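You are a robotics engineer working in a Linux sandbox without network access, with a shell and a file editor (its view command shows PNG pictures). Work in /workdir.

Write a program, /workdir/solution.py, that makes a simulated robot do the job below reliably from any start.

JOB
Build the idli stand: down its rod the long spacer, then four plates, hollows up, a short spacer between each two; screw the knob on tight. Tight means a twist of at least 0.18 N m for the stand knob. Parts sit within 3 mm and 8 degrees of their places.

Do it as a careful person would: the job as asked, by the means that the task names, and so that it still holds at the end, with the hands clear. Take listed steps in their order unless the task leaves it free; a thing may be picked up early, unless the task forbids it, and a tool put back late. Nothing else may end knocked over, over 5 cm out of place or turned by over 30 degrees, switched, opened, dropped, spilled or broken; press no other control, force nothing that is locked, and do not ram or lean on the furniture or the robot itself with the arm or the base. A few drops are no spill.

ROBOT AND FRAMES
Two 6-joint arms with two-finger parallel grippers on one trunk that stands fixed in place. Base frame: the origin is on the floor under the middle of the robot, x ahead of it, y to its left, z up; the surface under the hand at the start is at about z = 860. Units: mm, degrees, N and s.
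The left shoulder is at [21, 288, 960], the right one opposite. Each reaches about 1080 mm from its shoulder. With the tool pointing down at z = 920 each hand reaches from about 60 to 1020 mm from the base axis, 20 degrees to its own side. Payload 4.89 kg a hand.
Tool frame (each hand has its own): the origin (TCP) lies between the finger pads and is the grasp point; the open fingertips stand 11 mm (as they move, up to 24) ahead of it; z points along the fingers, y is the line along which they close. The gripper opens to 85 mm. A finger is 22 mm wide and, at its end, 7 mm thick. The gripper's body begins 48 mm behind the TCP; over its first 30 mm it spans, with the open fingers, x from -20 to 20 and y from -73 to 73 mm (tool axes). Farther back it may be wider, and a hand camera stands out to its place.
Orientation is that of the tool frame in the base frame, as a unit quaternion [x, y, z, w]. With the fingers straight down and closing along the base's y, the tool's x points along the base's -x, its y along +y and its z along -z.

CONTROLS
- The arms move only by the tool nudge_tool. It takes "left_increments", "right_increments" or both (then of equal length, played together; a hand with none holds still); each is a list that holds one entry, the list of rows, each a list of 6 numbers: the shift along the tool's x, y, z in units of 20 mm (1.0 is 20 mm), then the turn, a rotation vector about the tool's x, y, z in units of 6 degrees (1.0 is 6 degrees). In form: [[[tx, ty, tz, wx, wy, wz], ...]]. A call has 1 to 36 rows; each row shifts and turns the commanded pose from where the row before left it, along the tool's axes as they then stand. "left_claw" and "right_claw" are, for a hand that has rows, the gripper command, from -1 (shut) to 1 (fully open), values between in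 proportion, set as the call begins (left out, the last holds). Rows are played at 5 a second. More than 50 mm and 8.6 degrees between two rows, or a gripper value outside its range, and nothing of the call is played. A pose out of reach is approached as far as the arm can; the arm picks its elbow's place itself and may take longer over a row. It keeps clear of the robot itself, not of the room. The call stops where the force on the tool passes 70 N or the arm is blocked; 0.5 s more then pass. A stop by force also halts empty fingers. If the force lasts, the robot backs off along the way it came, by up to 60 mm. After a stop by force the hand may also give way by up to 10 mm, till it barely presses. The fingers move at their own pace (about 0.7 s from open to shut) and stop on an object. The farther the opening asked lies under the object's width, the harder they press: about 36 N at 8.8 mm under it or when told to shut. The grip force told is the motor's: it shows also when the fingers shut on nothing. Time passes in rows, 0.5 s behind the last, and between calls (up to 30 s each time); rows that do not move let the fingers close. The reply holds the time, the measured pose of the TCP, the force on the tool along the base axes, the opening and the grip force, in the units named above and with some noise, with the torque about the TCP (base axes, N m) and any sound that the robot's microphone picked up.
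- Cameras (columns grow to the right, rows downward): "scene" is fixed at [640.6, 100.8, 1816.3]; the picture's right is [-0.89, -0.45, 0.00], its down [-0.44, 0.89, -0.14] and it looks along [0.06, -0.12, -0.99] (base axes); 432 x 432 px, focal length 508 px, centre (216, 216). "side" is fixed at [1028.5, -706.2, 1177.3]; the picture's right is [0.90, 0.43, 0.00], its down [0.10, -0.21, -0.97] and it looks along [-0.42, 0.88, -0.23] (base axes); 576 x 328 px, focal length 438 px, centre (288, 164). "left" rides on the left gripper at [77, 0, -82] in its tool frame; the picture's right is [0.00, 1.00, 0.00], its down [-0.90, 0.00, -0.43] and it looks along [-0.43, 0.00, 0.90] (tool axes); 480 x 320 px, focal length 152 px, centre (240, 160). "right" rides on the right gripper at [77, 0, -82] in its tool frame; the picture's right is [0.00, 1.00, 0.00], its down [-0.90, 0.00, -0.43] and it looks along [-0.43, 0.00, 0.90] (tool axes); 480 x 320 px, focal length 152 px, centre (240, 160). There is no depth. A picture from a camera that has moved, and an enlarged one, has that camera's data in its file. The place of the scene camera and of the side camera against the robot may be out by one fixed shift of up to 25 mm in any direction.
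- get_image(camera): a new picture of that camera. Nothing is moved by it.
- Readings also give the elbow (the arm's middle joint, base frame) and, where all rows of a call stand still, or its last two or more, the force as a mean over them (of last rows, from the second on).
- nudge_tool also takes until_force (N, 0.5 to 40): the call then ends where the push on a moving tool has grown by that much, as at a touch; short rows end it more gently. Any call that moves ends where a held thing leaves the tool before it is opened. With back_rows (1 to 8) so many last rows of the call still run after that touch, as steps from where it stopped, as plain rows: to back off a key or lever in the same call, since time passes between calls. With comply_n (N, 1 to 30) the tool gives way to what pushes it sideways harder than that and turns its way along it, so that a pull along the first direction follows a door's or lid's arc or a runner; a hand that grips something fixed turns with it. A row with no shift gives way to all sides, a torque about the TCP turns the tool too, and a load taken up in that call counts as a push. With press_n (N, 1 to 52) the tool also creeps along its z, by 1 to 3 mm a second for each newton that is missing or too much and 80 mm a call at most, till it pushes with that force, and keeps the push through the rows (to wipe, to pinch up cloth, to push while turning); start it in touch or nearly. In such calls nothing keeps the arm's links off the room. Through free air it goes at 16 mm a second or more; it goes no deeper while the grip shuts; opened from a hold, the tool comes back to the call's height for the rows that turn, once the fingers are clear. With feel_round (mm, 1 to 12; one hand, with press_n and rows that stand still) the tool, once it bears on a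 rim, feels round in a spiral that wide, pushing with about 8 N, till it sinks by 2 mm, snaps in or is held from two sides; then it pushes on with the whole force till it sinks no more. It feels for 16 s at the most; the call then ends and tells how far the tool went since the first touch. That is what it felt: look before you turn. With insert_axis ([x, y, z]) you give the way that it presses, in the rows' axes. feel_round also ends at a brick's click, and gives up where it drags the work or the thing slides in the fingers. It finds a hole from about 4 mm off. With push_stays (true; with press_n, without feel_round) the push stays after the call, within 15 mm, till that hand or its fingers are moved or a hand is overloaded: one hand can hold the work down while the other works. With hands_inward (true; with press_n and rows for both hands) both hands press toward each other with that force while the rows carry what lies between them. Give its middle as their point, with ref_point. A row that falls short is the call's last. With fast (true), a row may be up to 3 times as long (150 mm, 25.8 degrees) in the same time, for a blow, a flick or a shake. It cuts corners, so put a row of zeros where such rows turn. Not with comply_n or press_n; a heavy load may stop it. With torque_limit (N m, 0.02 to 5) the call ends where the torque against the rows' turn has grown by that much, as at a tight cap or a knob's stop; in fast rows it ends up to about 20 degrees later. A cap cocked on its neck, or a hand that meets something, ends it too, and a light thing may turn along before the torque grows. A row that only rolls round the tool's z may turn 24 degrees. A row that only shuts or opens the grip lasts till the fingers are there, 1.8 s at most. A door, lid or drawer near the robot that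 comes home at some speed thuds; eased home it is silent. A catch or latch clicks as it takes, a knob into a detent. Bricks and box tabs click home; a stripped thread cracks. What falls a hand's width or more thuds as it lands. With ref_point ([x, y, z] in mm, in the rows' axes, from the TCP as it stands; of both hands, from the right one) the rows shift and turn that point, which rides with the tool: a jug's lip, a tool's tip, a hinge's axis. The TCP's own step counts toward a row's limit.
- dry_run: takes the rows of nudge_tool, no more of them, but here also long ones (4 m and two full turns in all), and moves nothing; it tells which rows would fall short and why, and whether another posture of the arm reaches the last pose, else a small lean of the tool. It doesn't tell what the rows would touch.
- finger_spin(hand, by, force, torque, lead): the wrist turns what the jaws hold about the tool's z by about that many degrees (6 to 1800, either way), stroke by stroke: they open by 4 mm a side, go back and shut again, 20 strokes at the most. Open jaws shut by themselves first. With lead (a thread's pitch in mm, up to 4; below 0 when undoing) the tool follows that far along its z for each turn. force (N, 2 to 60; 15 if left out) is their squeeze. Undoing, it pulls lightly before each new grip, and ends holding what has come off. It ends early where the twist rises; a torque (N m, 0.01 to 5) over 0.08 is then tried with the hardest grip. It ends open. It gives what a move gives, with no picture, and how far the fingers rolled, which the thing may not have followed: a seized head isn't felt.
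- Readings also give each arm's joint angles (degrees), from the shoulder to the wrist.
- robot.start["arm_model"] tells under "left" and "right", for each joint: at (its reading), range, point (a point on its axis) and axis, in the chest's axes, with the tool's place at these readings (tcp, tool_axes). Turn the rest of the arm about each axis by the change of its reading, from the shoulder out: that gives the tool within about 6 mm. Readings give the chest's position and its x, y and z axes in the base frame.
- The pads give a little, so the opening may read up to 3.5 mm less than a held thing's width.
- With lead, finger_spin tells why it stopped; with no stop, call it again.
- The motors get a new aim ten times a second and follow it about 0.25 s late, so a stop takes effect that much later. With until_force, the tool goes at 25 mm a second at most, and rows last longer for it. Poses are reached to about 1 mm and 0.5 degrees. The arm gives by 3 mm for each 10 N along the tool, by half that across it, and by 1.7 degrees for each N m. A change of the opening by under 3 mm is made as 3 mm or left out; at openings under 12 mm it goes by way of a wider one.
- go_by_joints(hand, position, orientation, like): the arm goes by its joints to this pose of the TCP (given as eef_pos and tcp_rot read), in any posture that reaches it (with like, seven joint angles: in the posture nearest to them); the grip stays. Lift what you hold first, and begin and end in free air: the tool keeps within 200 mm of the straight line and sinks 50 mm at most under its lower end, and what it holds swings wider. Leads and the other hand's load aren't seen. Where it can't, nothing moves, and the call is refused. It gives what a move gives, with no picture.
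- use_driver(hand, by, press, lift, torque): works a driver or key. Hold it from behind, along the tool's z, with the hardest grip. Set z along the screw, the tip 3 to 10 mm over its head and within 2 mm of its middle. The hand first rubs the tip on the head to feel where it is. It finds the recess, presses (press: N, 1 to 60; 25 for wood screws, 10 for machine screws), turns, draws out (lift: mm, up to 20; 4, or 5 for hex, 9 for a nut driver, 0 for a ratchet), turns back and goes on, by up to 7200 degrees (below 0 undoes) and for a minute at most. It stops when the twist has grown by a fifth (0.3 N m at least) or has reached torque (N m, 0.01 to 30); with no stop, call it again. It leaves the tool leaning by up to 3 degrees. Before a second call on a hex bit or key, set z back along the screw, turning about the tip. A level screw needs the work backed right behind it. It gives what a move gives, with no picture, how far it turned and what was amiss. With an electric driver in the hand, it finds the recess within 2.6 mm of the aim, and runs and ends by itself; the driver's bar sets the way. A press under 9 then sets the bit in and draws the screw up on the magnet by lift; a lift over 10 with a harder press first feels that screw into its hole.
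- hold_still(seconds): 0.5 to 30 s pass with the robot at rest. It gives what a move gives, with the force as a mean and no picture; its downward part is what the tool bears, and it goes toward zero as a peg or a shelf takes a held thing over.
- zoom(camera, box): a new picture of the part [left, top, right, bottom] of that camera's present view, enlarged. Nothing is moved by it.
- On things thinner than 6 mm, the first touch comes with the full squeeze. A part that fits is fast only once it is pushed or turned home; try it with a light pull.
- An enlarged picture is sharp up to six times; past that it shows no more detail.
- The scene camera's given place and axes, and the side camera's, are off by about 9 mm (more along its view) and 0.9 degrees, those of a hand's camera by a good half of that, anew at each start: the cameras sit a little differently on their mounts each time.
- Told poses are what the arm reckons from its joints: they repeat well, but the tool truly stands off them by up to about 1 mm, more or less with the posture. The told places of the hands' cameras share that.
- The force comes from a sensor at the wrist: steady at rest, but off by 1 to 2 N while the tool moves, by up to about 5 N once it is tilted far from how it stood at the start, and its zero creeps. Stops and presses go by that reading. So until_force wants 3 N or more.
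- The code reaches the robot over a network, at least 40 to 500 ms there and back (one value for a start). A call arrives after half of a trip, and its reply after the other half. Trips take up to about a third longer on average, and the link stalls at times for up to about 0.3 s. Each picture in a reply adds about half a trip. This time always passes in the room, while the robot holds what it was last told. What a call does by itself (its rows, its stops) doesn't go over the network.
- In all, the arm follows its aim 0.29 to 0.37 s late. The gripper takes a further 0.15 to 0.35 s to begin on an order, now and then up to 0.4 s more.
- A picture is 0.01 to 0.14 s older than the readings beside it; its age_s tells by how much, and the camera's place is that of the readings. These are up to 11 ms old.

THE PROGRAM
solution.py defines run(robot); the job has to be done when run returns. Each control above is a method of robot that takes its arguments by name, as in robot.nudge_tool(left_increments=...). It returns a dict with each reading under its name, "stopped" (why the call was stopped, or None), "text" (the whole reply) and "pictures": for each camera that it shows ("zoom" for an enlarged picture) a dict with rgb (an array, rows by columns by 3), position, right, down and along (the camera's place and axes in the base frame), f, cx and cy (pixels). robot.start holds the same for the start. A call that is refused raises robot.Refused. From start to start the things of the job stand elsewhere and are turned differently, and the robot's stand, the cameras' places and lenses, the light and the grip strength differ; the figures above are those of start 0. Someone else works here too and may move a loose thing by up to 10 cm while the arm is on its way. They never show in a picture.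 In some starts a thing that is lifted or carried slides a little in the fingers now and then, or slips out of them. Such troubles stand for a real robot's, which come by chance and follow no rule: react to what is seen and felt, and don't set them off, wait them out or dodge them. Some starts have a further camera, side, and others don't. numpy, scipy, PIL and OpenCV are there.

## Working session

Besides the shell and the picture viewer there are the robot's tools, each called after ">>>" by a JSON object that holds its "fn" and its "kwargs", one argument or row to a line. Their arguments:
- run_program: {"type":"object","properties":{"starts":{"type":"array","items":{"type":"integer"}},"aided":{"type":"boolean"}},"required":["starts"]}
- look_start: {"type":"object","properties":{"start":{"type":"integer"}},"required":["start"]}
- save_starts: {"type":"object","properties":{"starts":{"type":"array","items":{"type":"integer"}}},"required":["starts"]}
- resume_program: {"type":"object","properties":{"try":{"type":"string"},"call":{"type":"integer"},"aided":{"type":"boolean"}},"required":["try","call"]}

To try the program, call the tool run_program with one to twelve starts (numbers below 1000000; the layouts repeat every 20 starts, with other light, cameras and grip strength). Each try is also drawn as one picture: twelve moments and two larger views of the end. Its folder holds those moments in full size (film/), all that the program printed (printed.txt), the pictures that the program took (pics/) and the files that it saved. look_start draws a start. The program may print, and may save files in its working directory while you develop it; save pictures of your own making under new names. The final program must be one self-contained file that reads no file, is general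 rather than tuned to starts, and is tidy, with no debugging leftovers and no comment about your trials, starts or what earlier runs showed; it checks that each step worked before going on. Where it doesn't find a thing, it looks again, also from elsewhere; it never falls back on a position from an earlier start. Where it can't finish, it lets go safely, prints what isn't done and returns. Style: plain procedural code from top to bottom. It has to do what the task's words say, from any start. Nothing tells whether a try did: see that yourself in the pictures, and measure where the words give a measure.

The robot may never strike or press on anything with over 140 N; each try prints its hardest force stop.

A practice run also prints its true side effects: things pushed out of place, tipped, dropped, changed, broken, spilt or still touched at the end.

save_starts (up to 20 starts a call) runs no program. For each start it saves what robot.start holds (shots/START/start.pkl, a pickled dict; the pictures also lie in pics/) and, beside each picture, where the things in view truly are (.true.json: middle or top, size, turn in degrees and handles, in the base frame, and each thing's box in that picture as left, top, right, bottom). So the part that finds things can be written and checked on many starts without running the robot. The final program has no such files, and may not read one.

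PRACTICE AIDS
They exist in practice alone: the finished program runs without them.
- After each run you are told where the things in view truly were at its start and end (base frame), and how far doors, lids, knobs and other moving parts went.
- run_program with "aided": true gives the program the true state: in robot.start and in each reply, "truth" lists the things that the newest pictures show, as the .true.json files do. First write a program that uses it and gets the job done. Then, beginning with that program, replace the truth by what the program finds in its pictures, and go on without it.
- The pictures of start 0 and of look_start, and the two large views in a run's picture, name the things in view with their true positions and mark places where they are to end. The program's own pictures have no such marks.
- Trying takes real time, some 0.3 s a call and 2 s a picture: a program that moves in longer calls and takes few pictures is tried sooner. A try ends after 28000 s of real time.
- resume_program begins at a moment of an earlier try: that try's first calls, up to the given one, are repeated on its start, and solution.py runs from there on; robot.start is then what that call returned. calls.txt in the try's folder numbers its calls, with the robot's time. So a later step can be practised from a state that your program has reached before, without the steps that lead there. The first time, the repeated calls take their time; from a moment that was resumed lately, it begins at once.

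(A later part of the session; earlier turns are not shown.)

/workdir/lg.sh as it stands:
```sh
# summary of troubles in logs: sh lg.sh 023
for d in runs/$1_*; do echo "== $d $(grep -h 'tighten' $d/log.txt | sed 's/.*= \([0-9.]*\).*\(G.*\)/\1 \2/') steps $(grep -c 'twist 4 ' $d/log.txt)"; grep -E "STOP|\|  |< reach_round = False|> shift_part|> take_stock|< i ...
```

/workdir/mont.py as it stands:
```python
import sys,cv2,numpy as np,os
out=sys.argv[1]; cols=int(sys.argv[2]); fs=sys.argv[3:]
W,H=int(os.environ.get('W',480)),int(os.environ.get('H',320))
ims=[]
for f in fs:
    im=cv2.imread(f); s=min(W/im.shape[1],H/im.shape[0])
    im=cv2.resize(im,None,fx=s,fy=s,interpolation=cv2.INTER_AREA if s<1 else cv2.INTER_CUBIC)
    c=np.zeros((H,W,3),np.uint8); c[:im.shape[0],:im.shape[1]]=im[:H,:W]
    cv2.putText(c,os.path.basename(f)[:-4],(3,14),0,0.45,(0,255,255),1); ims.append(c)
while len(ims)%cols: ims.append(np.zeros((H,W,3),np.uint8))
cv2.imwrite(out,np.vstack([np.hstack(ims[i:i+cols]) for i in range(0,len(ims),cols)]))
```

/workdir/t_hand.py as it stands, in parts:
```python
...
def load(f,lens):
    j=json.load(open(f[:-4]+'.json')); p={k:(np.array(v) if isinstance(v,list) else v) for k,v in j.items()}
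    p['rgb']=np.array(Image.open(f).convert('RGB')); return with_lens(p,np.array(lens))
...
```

>>> {"fn": "run_program", "kwargs": {
  "starts": [112,117,121,123,124,132,138,140],
  "aided": true
}}

```text
start 112: the program ran to its end; ended at 1138 s after 567 calls; force stops 0; side effects: none; picture: runs/025_start112/film.png
truly, at the start (base frame, mm): long spacer middle [675.0, -90.0, 881.0], turned -90.0 degrees; idli plate middle [650.0, 175.0, 880.0], turned -90.0 degrees; short spacer middle [615.0, -150.0, 875.0], turned -90.0 degrees; idli plate middle [800.0, 175.0, 880.0], turned -65.0 degrees; short spacer middle [615.0, -210.0, 875.0], turned -90.0 degrees; idli plate middle [800.0, 0.0, 880.0], turned -40.0 degrees; short spacer middle [615.0, -90.0, 875.0], turned -90.0 degrees; idli plate middle [800.0, -175.0, 880.0], turned -15.0 degrees; stand knob middle [581.0, -310.0, 874.0], turned 57.0 degrees; idli stand foot middle [650.0, 0.0, 944.0], turned -90.0 degrees; coconut half middle [640.0, -440.0, 885.0], turned -90.0 degrees; peanut meal bowl middle [600.0, -540.0, 879.0], turned -90.0 degrees; blue parts board middle [725.0, 0.0, 864.0], turned -90.0 degrees
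truly, at the end (base frame, mm): long spacer middle [651.0, -1.0, 893.0], turned -127.0 degrees; idli plate middle [651.0, -1.0, 940.0], turned -115.0 degrees; short spacer middle [651.0, -1.0, 959.0], turned -85.0 degrees; idli plate middle [651.0, -1.0, 970.0], turned -128.0 degrees; short spacer middle [651.0, -1.0, 989.0], turned 138.0 degrees; idli plate middle [651.0, -1.0, 910.0], turned -81.0 degrees; short spacer middle [651.0, -1.0, 929.0], turned -131.0 degrees; idli plate middle [651.0, -1.0, 1000.0], turned -25.0 degrees; stand knob middle [651.0, -1.0, 1026.0], turned 43.0 degrees; peanut meal bowl middle [600.0, -540.0, 879.0], turned -90.0 degrees; coconut half middle [640.0, -440.0, 885.0], turned -90.0 degrees; round rolling board middle [685.0, 500.0, 877.0], turned -90.0 degrees; oil bowl middle [600.0, 675.0, 880.0], turned -90.0 degrees
truly, parts that move: coconut scraper crank turns from 0 (shut) to 360 (open) degrees: 0 at the start, 0 to 0 on the way, 0 at the end; coffee mill crank turns from 0 (shut) to 360 (open) degrees: 0 at the start, 0 to 0 on the way, 0 at the end; lime press lever turns from 0 (shut) to 100 (open) degrees: 100 at the start, 100 to 100 on the way, 100 at the end
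The stand is built; its knob took a twist of 0.32 N m.
cpu 26

start 117: the program ran to its end; ended at 1375 s after 577 calls; force stops 0; side effects: none; picture: runs/025_start117/film.png
truly, at the start (base frame, mm): long spacer middle [676.0, -5.0, 881.0], turned 144.0 degrees; idli plate middle [650.0, 275.0, 880.0], turned -90.0 degrees; short spacer middle [623.0, -58.0, 875.0], turned 5.0 degrees; idli plate middle [803.0, 331.0, 880.0], turned -93.0 degrees; short spacer middle [615.0, -110.0, 875.0], turned -90.0 degrees; idli plate middle [800.0, 100.0, 880.0], turned -40.0 degrees; short spacer middle [615.0, 10.0, 875.0], turned -90.0 degrees; idli plate middle [800.0, -75.0, 880.0], turned -15.0 degrees; stand knob middle [682.0, -215.0, 874.0], turned -60.0 degrees; coconut half middle [640.0, -340.0, 885.0], turned -90.0 degrees; idli stand foot middle [650.0, 100.0, 944.0], turned -90.0 degrees; peanut meal bowl middle [600.0, -440.0, 879.0], turned -90.0 degrees; blue parts board middle [725.0, 100.0, 864.0], turned -90.0 degrees; coconut scraper crank middle [860.0, -277.0, 970.0], turned to 0.0 degrees (shut 0.0, open 360.0); rolling pin middle [750.0, 435.0, 879.0], turned -90.0 degrees
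truly, at the end (base frame, mm): long spacer middle [651.0, 101.0, 893.0], turned 154.0 degrees; idli plate middle [651.0, 101.0, 940.0], turned -136.0 degrees; short spacer middle [652.0, 101.0, 959.0], turned -99.0 degrees; idli plate middle [652.0, 101.0, 1000.0], turned -42.0 degrees; short spacer middle [651.0, 101.0, 989.0], turned -85.0 degrees; idli plate middle [652.0, 101.0, 910.0], turned -41.0 degrees; short spacer middle [651.0, 101.0, 929.0], turned -100.0 degrees; idli plate middle [651.0, 101.0, 970.0], turned 23.0 degrees; stand knob middle [651.0, 101.0, 1026.0], turned 92.0 degrees; peanut meal bowl middle [600.0, -440.0, 879.0], turned -90.0 degrees; coconut half middle [640.0, -340.0, 885.0], turned -90.0 degrees; spice box lid middle [700.0, -630.0, 932.0], turned -90.0 degrees
truly, parts that move: coconut scraper crank turns from 0 (shut) to 360 (open) degrees: 0 at the start, 0 to 0 on the way, 0 at the end; lime press lever turns from 0 (shut) to 100 (open) degrees: 100 at the start, 100 to 100 on the way, 100 at the end; coffee mill crank turns from 0 (shut) to 360 (open) degrees: 0 at the start, 0 to 0 on the way, 0 at the end; puri press lid turns from 0 (shut) to 100 (open) degrees: 100 at the start, 100 to 100 on the way, 100 at the end
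The stand is built; its knob took a twist of 0.34 N m.
cpu 27

start 121: the program ran to its end; ended at 1230 s after 519 calls; force stops 0; side effects: none; picture: runs/025_start121/film.png
truly, at the start (base frame, mm): long spacer middle [775.0, -40.0, 881.0], turned -90.0 degrees; idli plate middle [750.0, 225.0, 880.0], turned -90.0 degrees; short spacer middle [712.0, -92.0, 875.0], turned 83.0 degrees; idli plate middle [900.0, 225.0, 880.0], turned -65.0 degrees; short spacer middle [715.0, -160.0, 875.0], turned -90.0 degrees; idli plate middle [900.0, 50.0, 880.0], turned -40.0 degrees; short spacer middle [698.0, -32.0, 875.0], turned -13.0 degrees; idli plate middle [900.0, -125.0, 880.0], turned -15.0 degrees; stand knob middle [755.0, -162.0, 882.0], turned 170.0 degrees; coconut half middle [740.0, -390.0, 885.0], turned -90.0 degrees; idli stand foot middle [750.0, 50.0, 944.0], turned -90.0 degrees; peanut meal bowl middle [700.0, -490.0, 879.0], turned -90.0 degrees; blue parts board middle [825.0, 50.0, 864.0], turned -90.0 degrees; coconut scraper crank middle [960.0, -327.0, 970.0], turned to 0.0 degrees (shut 0.0, open 360.0); rolling pin middle [850.0, 385.0, 879.0], turned -90.0 degrees
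truly, at the end (base frame, mm): long spacer middle [751.0, 52.0, 893.0], turned -93.0 degrees; idli plate middle [750.0, 52.0, 940.0], turned -96.0 degrees; short spacer middle [751.0, 52.0, 959.0], turned 90.0 degrees; idli plate middle [750.0, 52.0, 970.0], turned -107.0 degrees; short spacer middle [750.0, 52.0, 989.0], turned -113.0 degrees; idli plate middle [750.0, 52.0, 910.0], turned -52.0 degrees; short spacer middle [751.0, 52.0, 929.0], turned -7.0 degrees; idli plate middle [750.0, 52.0, 1000.0], turned -29.0 degrees; stand knob middle [750.0, 52.0, 1026.0], turned 146.0 degrees; peanut meal bowl middle [700.0, -490.0, 879.0], turned -90.0 degrees
truly, parts that move: coconut scraper crank turns from 0 (shut) to 360 (open) degrees: 0 at the start, 0 to 0 on the way, 0 at the end; lime press lever turns from 0 (shut) to 100 (open) degrees: 100 at the start, 100 to 100 on the way, 100 at the end; coffee mill crank turns from 0 (shut) to 360 (open) degrees: 0 at the start, 0 to 0 on the way, 0 at the end; puri press lid turns from 0 (shut) to 100 (open) degrees: 100 at the start, 100 to 100 on the way, 100 at the end
The stand is built; its knob took a twist of 0.30 N m.
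cpu 21

start 123: the program ran to its end; ended at 1072 s after 513 calls; force stops 0; side effects: none; picture: runs/025_start123/film.png
truly, at the start (base frame, mm): long spacer middle [725.0, 10.0, 881.0], turned -90.0 degrees; idli plate middle [700.0, 275.0, 880.0], turned -90.0 degrees; short spacer middle [665.0, -50.0, 875.0], turned -90.0 degrees; idli plate middle [850.0, 275.0, 880.0], turned -65.0 degrees; short spacer middle [673.0, -106.0, 875.0], turned -63.0 degrees; idli plate middle [850.0, 100.0, 880.0], turned -40.0 degrees; short spacer middle [665.0, 10.0, 875.0], turned -90.0 degrees; idli plate middle [850.0, -75.0, 880.0], turned -15.0 degrees; stand knob middle [636.0, -211.0, 874.0], turned 166.0 degrees; coconut half middle [690.0, -340.0, 885.0], turned -90.0 degrees; peanut meal bowl middle [650.0, -440.0, 879.0], turned -90.0 degrees; coconut scraper crank middle [910.0, -277.0, 970.0], turned to 0.0 degrees (shut 0.0, open 360.0); idli stand foot middle [700.0, 100.0, 944.0], turned -90.0 degrees; spice box lid middle [750.0, -630.0, 932.0], turned -90.0 degrees; round spice box middle [750.0, -630.0, 888.0], turned -90.0 degrees; fourth top prep drawer middle [490.0, -235.0, 717.0], slid to 0.0 (shut 0.0, open 290.0)
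truly, at the end (base frame, mm): long spacer middle [702.0, 99.0, 893.0], turned -96.0 degrees; idli plate middle [702.0, 100.0, 940.0], turned -100.0 degrees; short spacer middle [702.0, 100.0, 959.0], turned -85.0 degrees; idli plate middle [702.0, 100.0, 970.0], turned -120.0 degrees; short spacer middle [702.0, 100.0, 989.0], turned -79.0 degrees; idli plate middle [702.0, 100.0, 910.0], turned -52.0 degrees; short spacer middle [701.0, 100.0, 929.0], turned -113.0 degrees; idli plate middle [702.0, 100.0, 1000.0], turned -5.0 degrees; stand knob middle [702.0, 99.0, 1026.0], turned -39.0 degrees; peanut meal bowl middle [650.0, -440.0, 879.0], turned -90.0 degrees; coconut half middle [690.0, -340.0, 885.0], turned -90.0 degrees
truly, parts that move: coconut scraper crank turns from 0 (shut) to 360 (open) degrees: 0 at the start, 0 to 0 on the way, 0 at the end; fourth top prep drawer slides from 0 (shut) to 290 (open) mm: 0 at the start, 0 to 0 on the way, 0 at the end; lime press lever turns from 0 (shut) to 100 (open) degrees: 100 at the start, 100 to 100 on the way, 100 at the end; coffee mill crank turns from 0 (shut) to 360 (open) degrees: 0 at the start, 0 to 0 on the way, 0 at the end; fifth top prep drawer slides from 0 (shut) to 290 (open) mm: 0 at the start, 0 to 0 on the way, 0 at the end; fourth middle prep drawer slides from 0 (shut) to 290 (open) mm: 0 at the start, 0 to 0 on the way, 0 at the end
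The stand is built; its knob took a twist of 0.31 N m.
cpu 21

start 124: the program ran to its end; ended at 1101 s after 513 calls; force stops 0; side effects: none; picture: runs/025_start124/film.png
truly, at the start (base frame, mm): long spacer middle [625.0, -90.0, 881.0], turned -90.0 degrees; idli plate middle [600.0, 175.0, 880.0], turned -90.0 degrees; short spacer middle [565.0, -150.0, 875.0], turned -90.0 degrees; idli plate middle [750.0, 175.0, 880.0], turned -65.0 degrees; short spacer middle [583.0, -210.0, 875.0], turned -94.0 degrees; idli plate middle [750.0, 0.0, 880.0], turned -40.0 degrees; short spacer middle [565.0, -90.0, 875.0], turned -90.0 degrees; idli plate middle [750.0, -175.0, 880.0], turned -15.0 degrees; stand knob middle [469.0, -142.0, 874.0], turned 166.0 degrees; idli stand foot middle [600.0, 0.0, 944.0], turned -90.0 degrees; blue parts board middle [675.0, 0.0, 864.0], turned -90.0 degrees; coconut half middle [590.0, -440.0, 885.0], turned -90.0 degrees; peanut meal bowl middle [550.0, -540.0, 879.0], turned -90.0 degrees; coconut scraper crank middle [810.0, -377.0, 970.0], turned to 0.0 degrees (shut 0.0, open 360.0)
truly, at the end (base frame, mm): long spacer middle [601.0, 0.0, 893.0], turned -99.0 degrees; idli plate middle [601.0, 0.0, 940.0], turned -87.0 degrees; short spacer middle [601.0, 0.0, 959.0], turned -56.0 degrees; idli plate middle [601.0, 0.0, 1000.0], turned -102.0 degrees; short spacer middle [601.0, 0.0, 989.0], turned -17.0 degrees; idli plate middle [601.0, 0.0, 910.0], turned -41.0 degrees; short spacer middle [601.0, 0.0, 929.0], turned -111.0 degrees; idli plate middle [601.0, 0.0, 970.0], turned 6.0 degrees; stand knob middle [601.0, 0.0, 1026.0], turned 118.0 degrees; coconut half middle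 [590.0, -440.0, 885.0], turned -90.0 degrees; peanut meal bowl middle [550.0, -540.0, 879.0], turned -90.0 degrees; round rolling board middle [635.0, 500.0, 877.0], turned -90.0 degrees; oil bowl middle [550.0, 675.0, 880.0], turned -90.0 degrees
truly, parts that move: coconut scraper crank turns from 0 (shut) to 360 (open) degrees: 0 at the start, 0 to 0 on the way, 0 at the end; coffee mill crank turns from 0 (shut) to 360 (open) degrees: 0 at the start, 0 to 0 on the way, 0 at the end; second top prep drawer slides from 0 (shut) to 290 (open) mm: 0 at the start, 0 to 0 on the way, 0 at the end; lime press lever turns from 0 (shut) to 100 (open) degrees: 100 at the start, 100 to 100 on the way, 100 at the end; third top prep drawer slides from 0 (shut) to 290 (open) mm: 0 at the start, 0 to 0 on the way, 0 at the end; puri press lid turns from 0 (shut) to 100 (open) degrees: 100 at the start, 100 to 100 on the way, 100 at the end
The stand is built; its knob took a twist of 0.31 N m.
cpu 25

start 132: the program ran to its end; ended at 3605 s after 1516 calls; force stops 0; side effects: none; picture: runs/025_start132/film.png
truly, at the start (base frame, mm): long spacer middle [675.0, -90.0, 881.0], turned -90.0 degrees; idli plate middle [650.0, 175.0, 880.0], turned -90.0 degrees; short spacer middle [615.0, -150.0, 875.0], turned -90.0 degrees; idli plate middle [800.0, 175.0, 880.0], turned -65.0 degrees; short spacer middle [615.0, -210.0, 875.0], turned -90.0 degrees; idli plate middle [800.0, 0.0, 880.0], turned -40.0 degrees; short spacer middle [615.0, -90.0, 875.0], turned -90.0 degrees; idli plate middle [800.0, -175.0, 880.0], turned -15.0 degrees; stand knob middle [581.0, -310.0, 874.0], turned 57.0 degrees; coconut half middle [640.0, -440.0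, 885.0], turned -90.0 degrees; peanut meal bowl middle [600.0, -540.0, 879.0], turned -90.0 degrees; idli stand foot middle [650.0, 0.0, 944.0], turned -90.0 degrees; coconut scraper crank middle [860.0, -377.0, 970.0], turned to 0.0 degrees (shut 0.0, open 360.0); blue parts board middle [725.0, 0.0, 864.0], turned -90.0 degrees
truly, at the end (base frame, mm): long spacer middle [651.0, 0.0, 893.0], turned 53.0 degrees; idli plate middle [651.0, 1.0, 940.0], turned -115.0 degrees; short spacer middle [651.0, 0.0, 958.0], turned -51.0 degrees; idli plate middle [651.0, 0.0, 999.0], turned -96.0 degrees; short spacer middle [651.0, 0.0, 988.0], turned -155.0 degrees; idli plate middle [651.0, 0.0, 910.0], turned -39.0 degrees; short spacer middle [651.0, 0.0, 929.0], turned -104.0 degrees; idli plate middle [651.0, 1.0, 969.0], turned 8.0 degrees; stand knob middle [395.0, -682.0, 874.0], turned 57.0 degrees; peanut meal bowl middle [600.0, -540.0, 879.0], turned -90.0 degrees; coconut half middle [640.0, -440.0, 885.0], turned -90.0 degrees; round rolling board middle [685.0, 500.0, 877.0], turned -90.0 degrees; oil bowl middle [600.0, 675.0, 880.0], turned -90.0 degrees
truly, parts that move: coconut scraper crank turns from 0 (shut) to 360 (open) degrees: 0 at the start, 0 to 0 on the way, 0 at the end; coffee mill crank turns from 0 (shut) to 360 (open) degrees: 0 at the start, 0 to 0 on the way, 0 at the end; lime press lever turns from 0 (shut) to 100 (open) degrees: 100 at the start, 100 to 100 on the way, 100 at the end; second top prep drawer slides from 0 (shut) to 290 (open) mm: 0 at the start, 0 to 0 on the way, 0 at the end
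Not finished: no knob was found. Still to be put on: knob.
cpu 436

start 138: the program ran to its end; ended at 1785 s after 655 calls; force stops 0; side effects: none; picture: runs/025_start138/film.png
truly, at the start (base frame, mm): long spacer middle [775.0, 110.0, 881.0], turned -90.0 degrees; idli plate middle [750.0, 375.0, 880.0], turned -90.0 degrees; short spacer middle [724.0, 37.0, 875.0], turned -46.0 degrees; idli plate middle [900.0, 375.0, 880.0], turned -65.0 degrees; short spacer middle [715.0, -10.0, 875.0], turned -90.0 degrees; idli plate middle [900.0, 200.0, 880.0], turned -40.0 degrees; short spacer middle [725.0, 98.0, 875.0], turned -87.0 degrees; idli plate middle [900.0, 25.0, 880.0], turned -15.0 degrees; stand knob middle [767.0, -36.0, 882.0], turned 37.0 degrees; coconut half middle [740.0, -240.0, 885.0], turned -90.0 degrees; peanut meal bowl middle [700.0, -340.0, 879.0], turned -90.0 degrees; idli stand foot middle [750.0, 200.0, 944.0], turned -90.0 degrees; coconut scraper crank middle [960.0, -177.0, 970.0], turned to 0.0 degrees (shut 0.0, open 360.0); blue parts board middle [825.0, 200.0, 864.0], turned -90.0 degrees; spice box lid middle [800.0, -530.0, 932.0], turned -90.0 degrees; rolling pin middle [850.0, 535.0, 879.0], turned -90.0 degrees
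truly, at the end (base frame, mm): long spacer middle [749.0, 201.0, 893.0], turned -117.0 degrees; idli plate middle [749.0, 201.0, 940.0], turned -166.0 degrees; short spacer middle [749.0, 200.0, 959.0], turned -68.0 degrees; idli plate middle [749.0, 200.0, 970.0], turned -117.0 degrees; short spacer middle [749.0, 200.0, 989.0], turned -92.0 degrees; idli plate middle [749.0, 201.0, 910.0], turned -48.0 degrees; short spacer middle [749.0, 201.0, 929.0], turned -100.0 degrees; idli plate middle [749.0, 200.0, 1000.0], turned -7.0 degrees; stand knob middle [749.0, 201.0, 1026.0], turned 2.0 degrees
truly, parts that move: coconut scraper crank turns from 0 (shut) to 360 (open) degrees: 0 at the start, 0 to 0 on the way, 0 at the end; coffee mill crank turns from 0 (shut) to 360 (open) degrees: 0 at the start, 0 to 0 on the way, 0 at the end
The stand is built; its knob took a twist of 0.31 N m.
cpu 29

start 140: the program ran to its end; ended at 1213 s after 477 calls; force stops 0; side effects: none; picture: runs/025_start140/film.png
truly, at the start (base frame, mm): long spacer middle [775.0, -40.0, 881.0], turned -90.0 degrees; idli plate middle [750.0, 225.0, 880.0], turned -90.0 degrees; short spacer middle [732.0, -90.0, 875.0], turned -52.0 degrees; idli plate middle [907.0, 229.0, 880.0], turned -177.0 degrees; short spacer middle [723.0, -152.0, 875.0], turned -132.0 degrees; idli plate middle [900.0, 50.0, 880.0], turned -40.0 degrees; short spacer middle [722.0, -26.0, 875.0], turned -104.0 degrees; idli plate middle [900.0, -125.0, 880.0], turned -15.0 degrees; stand knob middle [730.0, -201.0, 882.0], turned 51.0 degrees; coconut half middle [740.0, -390.0, 885.0], turned -90.0 degrees; peanut meal bowl middle [700.0, -490.0, 879.0], turned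 -90.0 degrees; idli stand foot middle [750.0, 50.0, 944.0], turned -90.0 degrees
truly, at the end (base frame, mm): long spacer middle [751.0, 50.0, 893.0], turned -80.0 degrees; idli plate middle [750.0, 50.0, 940.0], turned -86.0 degrees; short spacer middle [750.0, 50.0, 959.0], turned -59.0 degrees; idli plate middle [751.0, 50.0, 1000.0], turned 153.0 degrees; short spacer middle [751.0, 50.0, 989.0], turned -129.0 degrees; idli plate middle [750.0, 50.0, 910.0], turned -39.0 degrees; short spacer middle [750.0, 50.0, 929.0], turned -113.0 degrees; idli plate middle [750.0, 50.0, 970.0], turned -14.0 degrees; stand knob middle [751.0, 50.0, 1026.0], turned 29.0 degrees; peanut meal bowl middle [700.0, -490.0, 879.0], turned -90.0 degrees
truly, parts that move: coconut scraper crank turns from 0 (shut) to 360 (open) degrees: 0 at the start, 0 to 0 on the way, 0 at the end; coffee mill crank turns from 0 (shut) to 360 (open) degrees: 0 at the start, 0 to 0 on the way, 0 at the end
The stand is built; its knob took a twist of 0.32 N m.
cpu 20
```

```bash
cd /workdir && sh lg.sh 025 | cut -c1-150; grep -n "shift_part" runs/025_start132/log.txt | head
```

```text
== runs/025_start112 0.32 G31.0  steps 26
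 343 664 > shift_part knob@[ 581.4 -310. 873. ] lean178.7 fit1.24 (err[ 0.4 -0. -1. ] T180)
 347 680 < reach_round = False 
 356 694 > take_stock 
 398 744 > shift_part knob@[ 528.4 -249.3 872.8] lean178.4 fit1.17 (err[ 0.4 0.7 -1.2] T180)
 421 800 > shift_part knob@[ 484.6 -135.5 873.3] lean92.9 fit1.31 (err[ 0.6 0.5 -0.7] T93)
== runs/025_start117 0.34 G33.4  steps 8
 211 475 < reach_round = False 
 220 491 > take_stock 
 444 989 > shift_part knob@[ 682.1 -215.3 873.9] lean178.8 fit1.25 (err[ 0.1 -0.3 -0.1] T180)
 468 1060 > shift_part knob@[ 677.2 -124.8 883.1] lean92.1 fit1.36 (err[0.2 0.2 1.1] T93)
== runs/025_start121 0.30 G28.3  steps 19
 385 901 > shift_part knob@[ 755.4 -161.2 882.3] lean0.0 fit1.30 (err[0.4 0.8 0.3] T0)
== runs/025_start123 0.31 G22.7  steps 21
 357 702 > shift_part knob@[ 635.7 -210.9 873.4] lean177.3 fit1.15 (err[-0.3 0.1 -0.6] T180)
 382 761 > shift_part knob@[580.5 -38. 874.3] lean92.7 fit1.17 (err[ 0.5 -0. 0.3] T93)
== runs/025_start124 0.31 G30.4  steps 10
 353 688 > shift_part knob@[ 469.3 -142.5 873.3] lean177.6 fit1.36 (err[ 0.3 -0.5 -0.7] T180)
 378 754 > shift_part knob@[ 433.7 -133.6 873.8] lean92.2 fit1.38 (err[-0.3 0.4 -0.2] T93)
 403 818 > shift_part knob@[ 448.6 -135.7 874.3] lean93.6 fit1.35 (err[-0.4 -0.7 0.3] T93)
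== runs/025_start132  steps 0
 129 253 !! STOP stopped in row 8 (right hand): the held thing left the tool
 136 264 > take_stock 
 246 486 > shift_part long spacer@[700.9 -79.3 875.1] lean87.3 fit1.08 (err[-0.1 0.7 0.1] T90)
 360 768 < reach_round = False 
 369 783 > take_stock 
 521 1092 !! STOP stopped in row 8 (left hand): the held thing left the tool
 572 1223 !! STOP stopped in row 5 (right hand): the held thing left the tool
 579 1233 > shift_part short spacer@[ 612.9 -210.7 874.3] lean88.6 fit1.06 (err[ 0.9 0.3 -0.7] T90)
 666 1457 > shift_part knob@[ 581.7 -309.4 872.7] lean178.6 fit1.22 (err[ 0.7 0.6 -1.3] T180)
 690 1525 > shift_part knob@[ 528.8 -298.2 874. ] lean91.4 fit1.27 (err[-0.2 -0.2 -0. ] T93)
 700 1555 !! STOP stopped in row 12 (right hand): the held thing left the tool
 700 1555 | heard: thud, thud
 706 1563 > take_stock 
 790 1743 > inspect_dish [650.9 0.8 999.4]
 922 2073 > inspect_dish [650.9 0.8 999.4]
1051 2390 > inspect_dish [650.9 0.8 999.4]
1109 2570 > take_stock 
1194 2750 > inspect_dish [650.4 0.6 999.4]
1327 3094 > inspect_dish [650.4 0.6 999.4]
1457 3419 > inspect_dish [650.4 0.6 999.4]
== runs/025_start138 0.31 G25.8  steps 8
 180 514 !! STOP stopped in row 8 (left hand): the held thing left the tool
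 262 741 !! STOP stopped in row 7 (left hand): the held thing left the tool
 275 780 < reach_round = False 
 284 799 > take_stock 
 540 1458 > shift_part knob@[766.8 -35.2 882. ] lean0.0 fit1.42 (err[-0.2 0.8 -0. ] T0)
== runs/025_start140 0.32 G22.5  steps 8
 364 899 > shift_part knob@[ 731.3 -200.9 882.4] lean0.0 fit1.44 (err[1.3 0.1 0.4] T0)
144: 246   486 > shift_part  long spacer@[700.9 -79.3 875.1] lean87.3 fit1.08 (err[-0.1  0.7  0.1] T90)
168: 271   560 < shift_part = None  3s
399: 579  1233 > shift_part  short spacer@[ 612.9 -210.7  874.3] lean88.6 fit1.06 (err[ 0.9  0.3 -0.7] T90)
423: 604  1308 < shift_part = None  3s
469: 666  1457 > shift_part  knob@[ 581.7 -309.4  872.7] lean178.6 fit1.22 (err[ 0.7  0.6 -1.3] T180)
493: 690  1525 < shift_part = None  2s
495: 690  1525 > shift_part  knob@[ 528.8 -298.2  874. ] lean91.4 fit1.27 (err[-0.2 -0.2 -0. ] T93)
799:1109  2570 < shift_part = None  198s
```

```bash
cd /workdir && sed -n 469,520p runs/025_start132/log.txt | cut -c1-280; echo; grep -E "^ ?(37[8-9]|3[89][0-9]|40[0-3]) " runs/025_start124/log.txt | cut -c1-280; grep -h "held thing left" runs/*/log.txt | wc -l; grep -B3 -h "held thing left" runs/02[345]*/log.txt | cut -c1-170
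```

```text
 666  1457 > shift_part  knob@[ 581.7 -309.4  872.7] lean178.6 fit1.22 (err[ 0.7  0.6 -1.3] T180)
 666  1457   - plan_shift knob@[ 581.7 -309.4  872.7] lean178.6 fit1.22 (err[ 0.7  0.6 -1.3] T180) = (<right [ 594.4 -308.6  885.4  183.4   45. ] way[ 0.  0. 35.] w28 g41 sc40>,<right [ 538.7 -288.   890.3   45.   -45. ] way[ 0.  0. 35.] w28 g41 sc36>,[ 529.7 -297.   859.4])  
 666  1457   > pick_up  knob@[ 581.7 -309.4  872.7] lean178.6 fit1.22 (err[ 0.7  0.6 -1.3] T180) <right [ 594.4 -308.6  885.4  183.4   45. ] way[ 0.  0. 35.] w28 g41 sc40>
 666  1457     > reach_round  knob@[ 581.7 -309.4  872.7] lean178.6 fit1.22 (err[ 0.7  0.6 -1.3] T180) <right [ 594.4 -308.6  885.4  183.4   45. ] way[ 0.  0. 35.] w28 g41 sc40>
 670  1476       - feel [ 594.4 -308.6  920.4  183.4   45. ] = 0.22 at[ 594.4 -308.8  921.5] F[-1.9 -1.  -1.5] Tz-0.08 op53.6 G0.0 
 671  1476       - fit_near knob = knob@[ 581.  -309.2  872.7] lean178.6 fit0.81 (err[-0.   0.8 -1.3] T180)  
 674  1483       - feel [ 593.7 -308.5  885.4  183.4   45. ] = 0.29 at[ 593.9 -308.8  886.8] F[-1.3 -1.  -1. ] Tz-0.07 op41.8 G0.1 
 674  1483     < reach_round = True  
 676  1488     - feel [ 593.7 -308.5  920.7  183.4   45. ] = 0.16 at[ 593.8 -308.9  921.4] F[-1.3 -1.1 -1.2] Tz-0.11 op28.8 G34.1 
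 677  1491   < pick_up = True  
 677  1491   > set_down  right <right [ 538.7 -288.   890.3   45.   -45. ] way[ 0.  0. 35.] w28 g41 sc36>
 679  1504     - feel [ 538.7 -288.   925.3   45.   -45. ] = 0.25 at[ 538.8 -288.7  926.3] F[-1.  -0.9 -0.9] Tz0.02 op28.8 G33.9 
 680  1507     - feel [ 538.7 -288.   893.3   45.   -45. ] = 0.23 at[ 539.1 -287.9  894.3] F[-0.9 -0.4 -1.5] Tz0.04 op28.8 G34.1 
 681  1508     - feel [ 538.7 -288.   882.3   45.   -45. ] = 4.53 at[ 538.7 -287.8  886.8] F[-1.1 -0.1  0.1] Tz0.08 op28.8 G33.7 
 683  1514     - feel [ 538.7 -287.9  921.8   45.   -45. ] = 0.06 at[ 538.9 -287.8  921.6] F[-1.3 -0.3 -1.4] Tz0.07 op41.0 G0.1 
 684  1516   < set_down = None  
 684  1516   > track_down  knob [ 529.7 -297.   859.4]
 684  1516     > inspect  [ 529.7 -297.   859.4] knob
 690  1525       - fit_loose long spacer = long spacer@[ 524.8 -304.3  869.7] lean87.2 fit0.69 (err[-126.2 -304.3  -23.3] T180)  
 690  1525       - fit_loose short spacer = short spacer@[ 528.9 -307.4  871.5] lean90.0 fit0.81 (err[-122.1 -307.4  -57.5] T0)  
 690  1525       - fit_loose knob = knob@[ 528.8 -298.2  874. ] lean91.4 fit1.27 (err[-0.2 -0.2 -0. ] T93)  
 690  1525       - enlist knob@[ 528.8 -298.2  874. ] lean91.4 fit1.27 (err[-0.2 -0.2 -0. ] T93) = True  
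 690  1525     < inspect = True  
 690  1525   < track_down = None  
 690  1525 < shift_part = None  2s
 690  1525 - next_part knob = knob@[ 528.8 -298.2  874. ] lean91.4 fit1.27 (err[-0.2 -0.2 -0. ] T93)  
 690  1525 > shift_part  knob@[ 528.8 -298.2  874. ] lean91.4 fit1.27 (err[-0.2 -0.2 -0. ] T93)
 690  1525   - plan_shift knob@[ 528.8 -298.2  874. ] lean91.4 fit1.27 (err[-0.2 -0.2 -0. ] T93) = (<right [ 519.7 -307.2  886.7   44.9   45. ] way[ 0.  0. 35.] w28 g41 sc102>,<right [ 536.  -286.   890.2   60.   -45. ] way[ 0.  0. 35.] w28 g41 sc37>,[ 529.7 -297.   859.4])  
 690  1525   > pick_up  knob@[ 528.8 -298.2  874. ] lean91.4 fit1.27 (err[-0.2 -0.2 -0. ] T93) <right [ 519.7 -307.2  886.7   44.9   45. ] way[ 0.  0. 35.] w28 g41 sc102>
 690  1525     > reach_round  knob@[ 528.8 -298.2  874. ] lean91.4 fit1.27 (err[-0.2 -0.2 -0. ] T93) <right [ 519.7 -307.2  886.7   44.9   45. ] way[ 0.  0. 35.] w28 g41 sc102>
 693  1541       - feel [ 519.7 -307.2  921.7   44.9   45. ] = 0.09 at[ 520.  -306.9  921.5] F[0.6 0.1 1.1] Tz0.07 op53.3 G0.0 
 694  1541       - fit_near knob = knob@[ 528.9 -297.4  874. ] lean91.4 fit1.10 (err[-0.1  0.6 -0. ] T93)  
 697  1547       - feel [ 519.9 -306.4  886.7   44.9   45. ] = 0.11 at[ 519.4 -306.6  886.6] F[0.7 0.7 1.1] Tz0.02 op41.0 G0.0 
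 697  1547     < reach_round = True  
 699  1552     - feel [ 519.8 -306.4  921.7   44.9   45. ] = 0.11 at[ 519.4 -306.6  921.4] F[0.8 0.8 0.3] Tz0.02 op28.8 G33.9 
 700  1555     !! STOP stopped in row 12 (right hand): the held thing left the tool; the commanded pose is now the measured one
 700  1555     |  heard: thud, thud
 700  1555   < pick_up = False  
 700  1555   > set_down  right <right [ 536.  -286.   890.2   60.   -45. ] way[ 0.  0. 35.] w28 g41 sc37>
 700  1555   < set_down = None  
 700  1555   > track_down  knob [ 528.9 -297.4  874. ]
 700  1555     > inspect  [ 528.9 -297.4  874. ] knob
 706  1563       - fit_loose long spacer = long spacer@[ 544.8 -307.   863.1] lean82.5 fit0.37 (err[-106.2 -307.   -29.9] T180)  
 706  1563       - fit_loose short spacer = short spacer@[ 536.8 -293.1  865.2] lean89.3 fit0.37 (err[-114.2 -293.1  -63.8] T0)  
 706  1563       - fit_loose knob = knob@[ 540.6 -302.6  869.6] lean93.4 fit0.26 (err[145.6 379.4  -4.4] T0)  
 706  1563       - enlist long spacer@[ 544.8 -307.   863.1] lean82.5 fit0.37 (err[-106.2 -307.   -29.9] T180) = False  
 706  1563     < inspect = False  
 706  1563     > take_stock 
 736  1605       - trace_board [..] = True (array([722.7,   2. ]), array([259., 149.])) 
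 736  1605       - trace_front [..] = None 299.65484619140625 
 742  1615       - fit_near rod = rod@[ 650.9    0.8 1020.4] lean0.0 fit0.80 (err[-0.1  0.8 -0.8] T0)  
 742  1615       > inspect  [585.7 337.  893.4]

 378   754       - fit_loose long spacer = long spacer@[ 439.9 -129.7  875.2] lean58.0 fit0.92 (err[-160.1 -128.7  -17.8] T0)  
 378   754       - fit_loose short spacer = short spacer@[ 442.6 -136.6  872.5] lean90.0 fit0.73 (err[-157.4 -135.6  -56.5] T0)  
 378   754       - fit_loose knob = knob@[ 433.7 -133.6  873.8] lean92.2 fit1.38 (err[-0.3  0.4 -0.2] T93)  
 378   754       - enlist knob@[ 433.7 -133.6  873.8] lean92.2 fit1.38 (err[-0.3  0.4 -0.2] T93) = True  
 378   754     < inspect = True  
 378   754   < track_down = None  
 378   754 < shift_part = None  2s
 378   754 - next_part knob = knob@[ 433.7 -133.6  873.8] lean92.2 fit1.38 (err[-0.3  0.4 -0.2] T93)  
 378   754 > shift_part  knob@[ 433.7 -133.6  873.8] lean92.2 fit1.38 (err[-0.3  0.4 -0.2] T93)
 378   754   - plan_shift knob@[ 433.7 -133.6  873.8] lean92.2 fit1.38 (err[-0.3  0.4 -0.2] T93) = (<left [ 431.5 -129.5  891.1  -61.4   15. ] way[ 0.  0. 35.] w28 g41 sc34>,<left [ 440.5 -136.8  896.  -165.    15. ] way[ 0.  0. 35.] w28 g41 sc33>,[ 436.  -138.   860.1])  
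 378   754   > pick_up  knob@[ 433.7 -133.6  873.8] lean92.2 fit1.38 (err[-0.3  0.4 -0.2] T93) <left [ 431.5 -129.5  891.1  -61.4   15. ] way[ 0.  0. 35.] w28 g41 sc34>
 378   754     > reach_round  knob@[ 433.7 -133.6  873.8] lean92.2 fit1.38 (err[-0.3  0.4 -0.2] T93) <left [ 431.5 -129.5  891.1  -61.4   15. ] way[ 0.  0. 35.] w28 g41 sc34>
 382   772       - feel [ 431.5 -129.5  926.1  -61.4   15. ] = 0.23 at[ 430.5 -128.9  926. ] F[0.4 0.  1.2] Tz0.05 op53.3 G0.1 
 383   772       - fit_near knob = knob@[ 433.4 -133.1  873.8] lean92.2 fit1.29 (err[-0.6  0.9 -0.2] T93)  
 386   778       - feel [ 431.2 -129.   891.1  -61.4   15. ] = 0.13 at[ 430.6 -128.9  890.9] F[0.7 0.  1.5] Tz0.01 op41.1 G0.1 
 386   778     < reach_round = True  
 388   782     - feel [ 431.1 -129.   926.1  -61.4   15. ] = 0.13 at[ 430.6 -128.6  925.9] F[0.3 0.1 1.2] Tz-0.01 op28.5 G31.0 
 389   786   < pick_up = True  
 389   786   > set_down  left <left [ 440.5 -136.8  896.  -165.    15. ] way[ 0.  0. 35.] w28 g41 sc33>
 391   796     - feel [ 440.5 -136.8  931.  -165.    15. ] = 0.12 at[ 440.4 -136.9  930.4] F[-0.7  0.2  0.2] Tz0.04 op28.5 G31.0 
 392   798     - feel [ 440.5 -136.8  899.  -165.    15. ] = 0.07 at[ 440.2 -136.7  898.8] F[-0.8  0.4  0.3] Tz0.04 op28.5 G31.1 
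 393   800     - feel [ 440.5 -136.8  888.  -165.    15. ] = 3.20 at[ 440.4 -136.8  891.2] F[-0.5 -0.2  0.6] Tz0.02 op28.5 G30.6 
 395   804     - feel [ 440.5 -136.8  926.2 -165.    15. ] = 0.14 at[ 440.2 -136.6  925.6] F[-0.4  0.4 -0.4] Tz0.04 op41.4 G0.0 
 396   806   < set_down = None  
 396   806   > track_down  knob [ 436.  -138.   860.1]
 396   806     > inspect  [ 436.  -138.   860.1] knob
 403   818       - fit_loose long spacer = long spacer@[ 450.1 -139.2  874.1] lean58.9 fit0.80 (err[-149.9 -138.2  -18.9] T0)  
 403   818       - fit_loose short spacer = short spacer@[ 450.3 -142.   873.4] lean88.6 fit0.81 (err[-149.7 -141.   -55.6] T0)  
 403   818       - fit_loose knob = knob@[ 448.6 -135.7  874.3] lean93.6 fit1.35 (err[-0.4 -0.7  0.3] T93)  
 403   818       - enlist knob@[ 448.6 -135.7  874.3] lean93.6 fit1.35 (err[-0.4 -0.7  0.3] T93) = True  
 403   818     < inspect = True  
 403   818   < track_down = None  
 403   818 < shift_part = None  2s
 403   818 - next_part knob = knob@[ 448.6 -135.7  874.3] lean93.6 fit1.35 (err[-0.4 -0.7  0.3] T93)  
 403   818 > shift_part  knob@[ 448.6 -135.7  874.3] lean93.6 fit1.35 (err[-0.4 -0.7  0.3] T93)
 403   818   - plan_shift knob@[ 448.6 -135.7  874.3] lean93.6 fit1.35 (err[-0.4 -0.7  0.3] T93) = (<right [ 450.4 -144.5  889.9  281.6  -30. ] way[ 0.  0. 35.] w28 g41 sc124>,<right [ 451.1 -142.   887.1  165.    60. ] way[ 0.  0. 35.] w28 g41 sc26>,[ 436.  -138.   860.1])  
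 403   818   > pick_up  knob@[ 448.6 -135.7  874.3] lean93.6 fit1.35 (err[-0.4 -0.7  0.3] T93) <right [ 450.4 -144.5  889.9  281.6  -30. ] way[ 0.  0. 35.] w28 g41 sc124>
 403   818     > reach_round  knob@[ 448.6 -135.7  874.3] lean93.6 fit1.35 (err[-0.4 -0.7  0.3] T93) <right [ 450.4 -144.5  889.9  281.6  -30. ] way[ 0.  0. 35.] w28 g41 sc124>
24
 134   240     - fit_near hub = hub@[749.7  50.3 879.9] lean0.0 fit1.39 (err[-0.3  0.3 -0.1] T0)  
 137   245     - feel [745.   58.4 905.8 -60.   45. ] = 0.34 at[746.1  58.2 907.1] F[-0.5  1.  -0.2] Tz0.03 op31.6 G0.1 
 137   245   < reach_round = True  
 139   249   !! STOP stopped in row 5 (left hand): the held thing left the tool; the commanded pose is now the measured one
--
 269   530     - fit_near hub = hub@[750.5 225.3 879.9] lean0.0 fit1.41 (err[ 0.5  0.3 -0.1] T0)  
 272   535     - feel [750.5 215.9 905.8  90.   45. ] = 0.17 at[751.2 215.7 905.5] F[-0.8 -0.3  0.1] Tz-0.08 op31.2 G0.0 
 272   535   < reach_round = True  
 274   539   !! STOP stopped in row 8 (right hand): the held thing left the tool; the commanded pose is now the measured one
--
 387   759     - fit_near hub = hub@[849.8 -74.7 880.2] lean0.0 fit1.14 (err[-0.2  0.3  0.2] T0)  
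 390   765     - feel [849.8 -65.3 906.2 -90.   45. ] = 0.13 at[849.5 -65.9 906. ] F[ 1.8  0.8 -1.1] Tz-0.16 op30.7 G0.0 
 390   765   < reach_round = True  
 392   768   !! STOP stopped in row 6 (left hand): the held thing left the tool; the commanded pose is now the measured one
--
 235   556     - feel [744.8 282.3 905.9 -60.   45. ] = 0.10 at[745.2 282.1 906.1] F[-1.5 -0.3  1.9] Tz0.15 op30.8 G0.1 
 235   556   < reach_round = True  
 237   560   - feel [744.9 282.3 940.9 -60.   45. ] = 0.13 at[745.3 282.  940.5] F[-1.1 -0.1  1.1] Tz0.09 op16.7 G29.5 
 238   562   !! STOP stopped in row 5 (left hand): the held thing left the tool; the commanded pose is now the measured one
--
 124   242     - fit_near long spacer = long spacer@[675.1 -88.9 880.4] lean0.0 fit1.61 (err[ 0.1  1.1 -0.6] T0)  
 127   248     - feel [669.3 -98.9 904.5  60.   50. ] = 0.18 at[669.9 -99.1 905.1] F[ 0.5 -0.4  1.4] Tz0.07 op29.2 G0.1 
 127   248   < reach_round = True  
 129   253   !! STOP stopped in row 8 (right hand): the held thing left the tool; the commanded pose is now the measured one
--
 516  1081     - fit_near hub = hub@[ 799.8 -175.   879.4] lean0.0 fit1.51 (err[-0.2  0.  -0.6] T0)  
 519  1088     - feel [ 799.8 -165.6  905.4  -90.    45. ] = 0.21 at[ 799.9 -166.1  906.3] F[-2.   0.4 -0.6] Tz0.20 op31.7 G0.1 
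 519  1088   < reach_round = True  
 521  1092   !! STOP stopped in row 8 (left hand): the held thing left the tool; the commanded pose is now the measured one
--
 569  1216     - feel [ 623.4 -212.5  893.9  160.    45. ] = 0.21 at[ 623.1 -212.4  894.9] F[-1.2 -1.6 -0.8] Tz-0.20 op28.8 G0.2 
 569  1216   < reach_round = True  
 571  1221   - feel [ 623.4 -212.5  929.1  160.    45. ] = 0.15 at[ 623.3 -212.2  929.8] F[-1.  -1.6 -1.4] Tz-0.19 op14.8 G33.6 
 572  1223   !! STOP stopped in row 5 (right hand): the held thing left the tool; the commanded pose is now the measured one
--
 697  1547       - feel [ 519.9 -306.4  886.7   44.9   45. ] = 0.11 at[ 519.4 -306.6  886.6] F[0.7 0.7 1.1] Tz0.02 op41.0 G0.0 
 697  1547     < reach_round = True  
 699  1552     - feel [ 519.8 -306.4  921.7   44.9   45. ] = 0.11 at[ 519.4 -306.6  921.4] F[0.8 0.8 0.3] Tz0.02 op28.8 G33.9 
 700  1555     !! STOP stopped in row 12 (right hand): the held thing left the tool; the commanded pose is now the measured one
--
 175   502     - fit_near hub = hub@[899.7 200.  880. ] lean0.0 fit1.46 (err[-0.3  0.  -0. ] T0)  
 178   509     - feel [895.  208.1 905.9 -60.   45. ] = 0.18 at[895.4 207.4 906.3] F[-0.1  2.9 -0.3] Tz-0.13 op31.2 G0.1 
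 178   509   < reach_round = True  
 180   514   !! STOP stopped in row 8 (left hand): the held thing left the tool; the commanded pose is now the measured one
--
 259   734     - feel [742.6 381.  905.9 -40.   45. ] = 0.27 at[743.5 380.2 906.5] F[ 0.5  2.3 -0.3] Tz-0.19 op30.9 G0.1 
 259   734   < reach_round = True  
 261   739   - feel [742.8 380.9 941.  -40.   45. ] = 0.19 at[743.6 380.4 940.9] F[ 0.2  2.4 -1.4] Tz-0.20 op18.0 G25.7 
 262   741   !! STOP stopped in row 7 (left hand): the held thing left the tool; the commanded pose is now the measured one
```

```bash
cd /workdir && python3 - <<'E'
import json,glob,numpy as np
seen={}
for s in range(40):
    T={}
    for f in glob.glob(f'shots/{s}/pics/*.true.json'):
        d=json.load(open(f))
        for t in (d if isinstance(d,list) else d.get('things',[])): T[t['name']]=t
    if 'idli stand foot' not in T: continue
    c=np.array(T['idli stand foot'].get('centre',T['idli stand foot'].get('middle')))
    for n,t in T.items():
        p=np.array(t.get('centre',t.get('top',[0,0,0])))
        seen.setdefault(n,[]).append((np.round(p-c*[1,1,0]).tolist(),t.get('size')))
for n,v in seen.items(): print(n,len(v),v[0])
E
ls runs/025_start132/pics | grep -v json | sed -n '1,12p'; ls shots/12/pics
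```

```text
long spacer 39 ([25.0, -90.0, 881.0], [16.0, 16.0, 26.0])
idli plate 39 ([150.0, -175.0, 880.0], [138.0, 135.0, 24.0])
short spacer 39 ([-28.0, -76.0, 875.0], [16.0, 16.0, 14.0])
stand knob 39 ([-20.0, -251.0, 882.0], [29.0, 29.0, 28.0])
coconut half 39 ([-10.0, -440.0, 885.0], [108.0, 103.0, 49.0])
peanut meal bowl 36 ([-50.0, -540.0, 879.0], [84.0, 84.0, 38.0])
idli stand foot 39 ([0.0, 0.0, 944.0], [96.0, 96.0, 153.0])
blue parts board 29 ([75.0, 0.0, 864.0], [520.0, 300.0, 8.0])
coconut scraper crank 28 ([210.0, -377.0, 970.0], None)
third top prep drawer 4 ([-210.0, 135.0, 717.0], None)
rolling pin 18 ([100.0, 335.0, 879.0], [38.0, 340.0, 37.0])
spice box lid 6 ([50.0, -730.0, 932.0], [208.0, 208.0, 34.0])
round rolling board 3 ([35.0, 500.0, 877.0], [236.0, 236.0, 34.0])
round spice box 3 ([50.0, -730.0, 888.0], [200.0, 196.0, 55.0])
coffee mill crank 4 ([330.0, -160.0, 974.0], None)
000_left.png
000_right.png
000_scene.png
000_side.png
004_left.png
008_right.png
011_left.png
014_left.png
016_left.png
019_left.png
021_left.png
023_left.png
000_left.json
000_left.png
000_left.true.json
000_right.json
000_right.png
000_right.true.json
000_scene.json
000_scene.png
000_scene.true.json
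000_side.json
000_side.png
000_side.true.json
```

View /workdir/runs/025_start132/film.png

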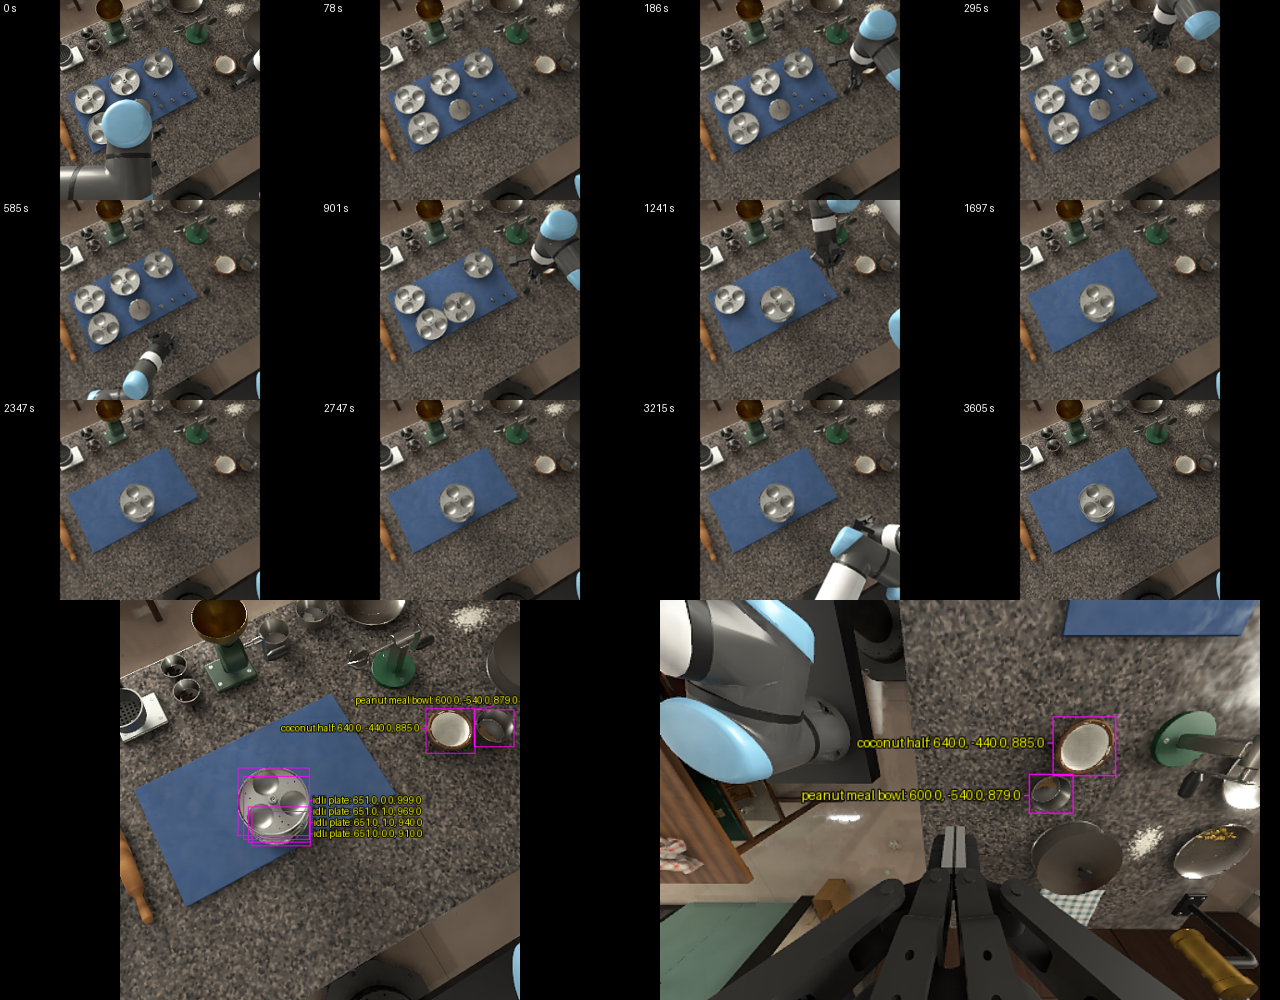

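```bash
cd /workdir && ls runs/025_start132/pics | grep -v json | sed -n '1,40p' | tr '\n' ' '; P=runs/025_start132/pics; W=640 H=427 python3 mont.py v/m.png 3 $P/004_left.png $P/011_left.png $P/014_left.png $P/008_right.png $P/000_right.png $P/000_side.png
```

```text
000_left.png 000_right.png 000_scene.png 000_side.png 004_left.png 008_right.png 011_left.png 014_left.png 016_left.png 019_left.png 021_left.png 023_left.png 026_left.png 030_right.png 032_right.png 035_right.png 037_right.png 039_right.png 042_right.png 044_right.png 048_zoom.png 051_zoom.png 053_zoom.png 057_zoom.png 060_zoom.png 062_zoom.png 066_zoom.png 069_zoom.png 071_zoom.png 074_zoom.png 076_zoom.png 082_zoom.png 085_zoom.png 090_zoom.png 092_zoom.png 096_zoom.png 098_zoom.png 1001_zoom.png 1004_zoom.png 1006_zoom.png 
```

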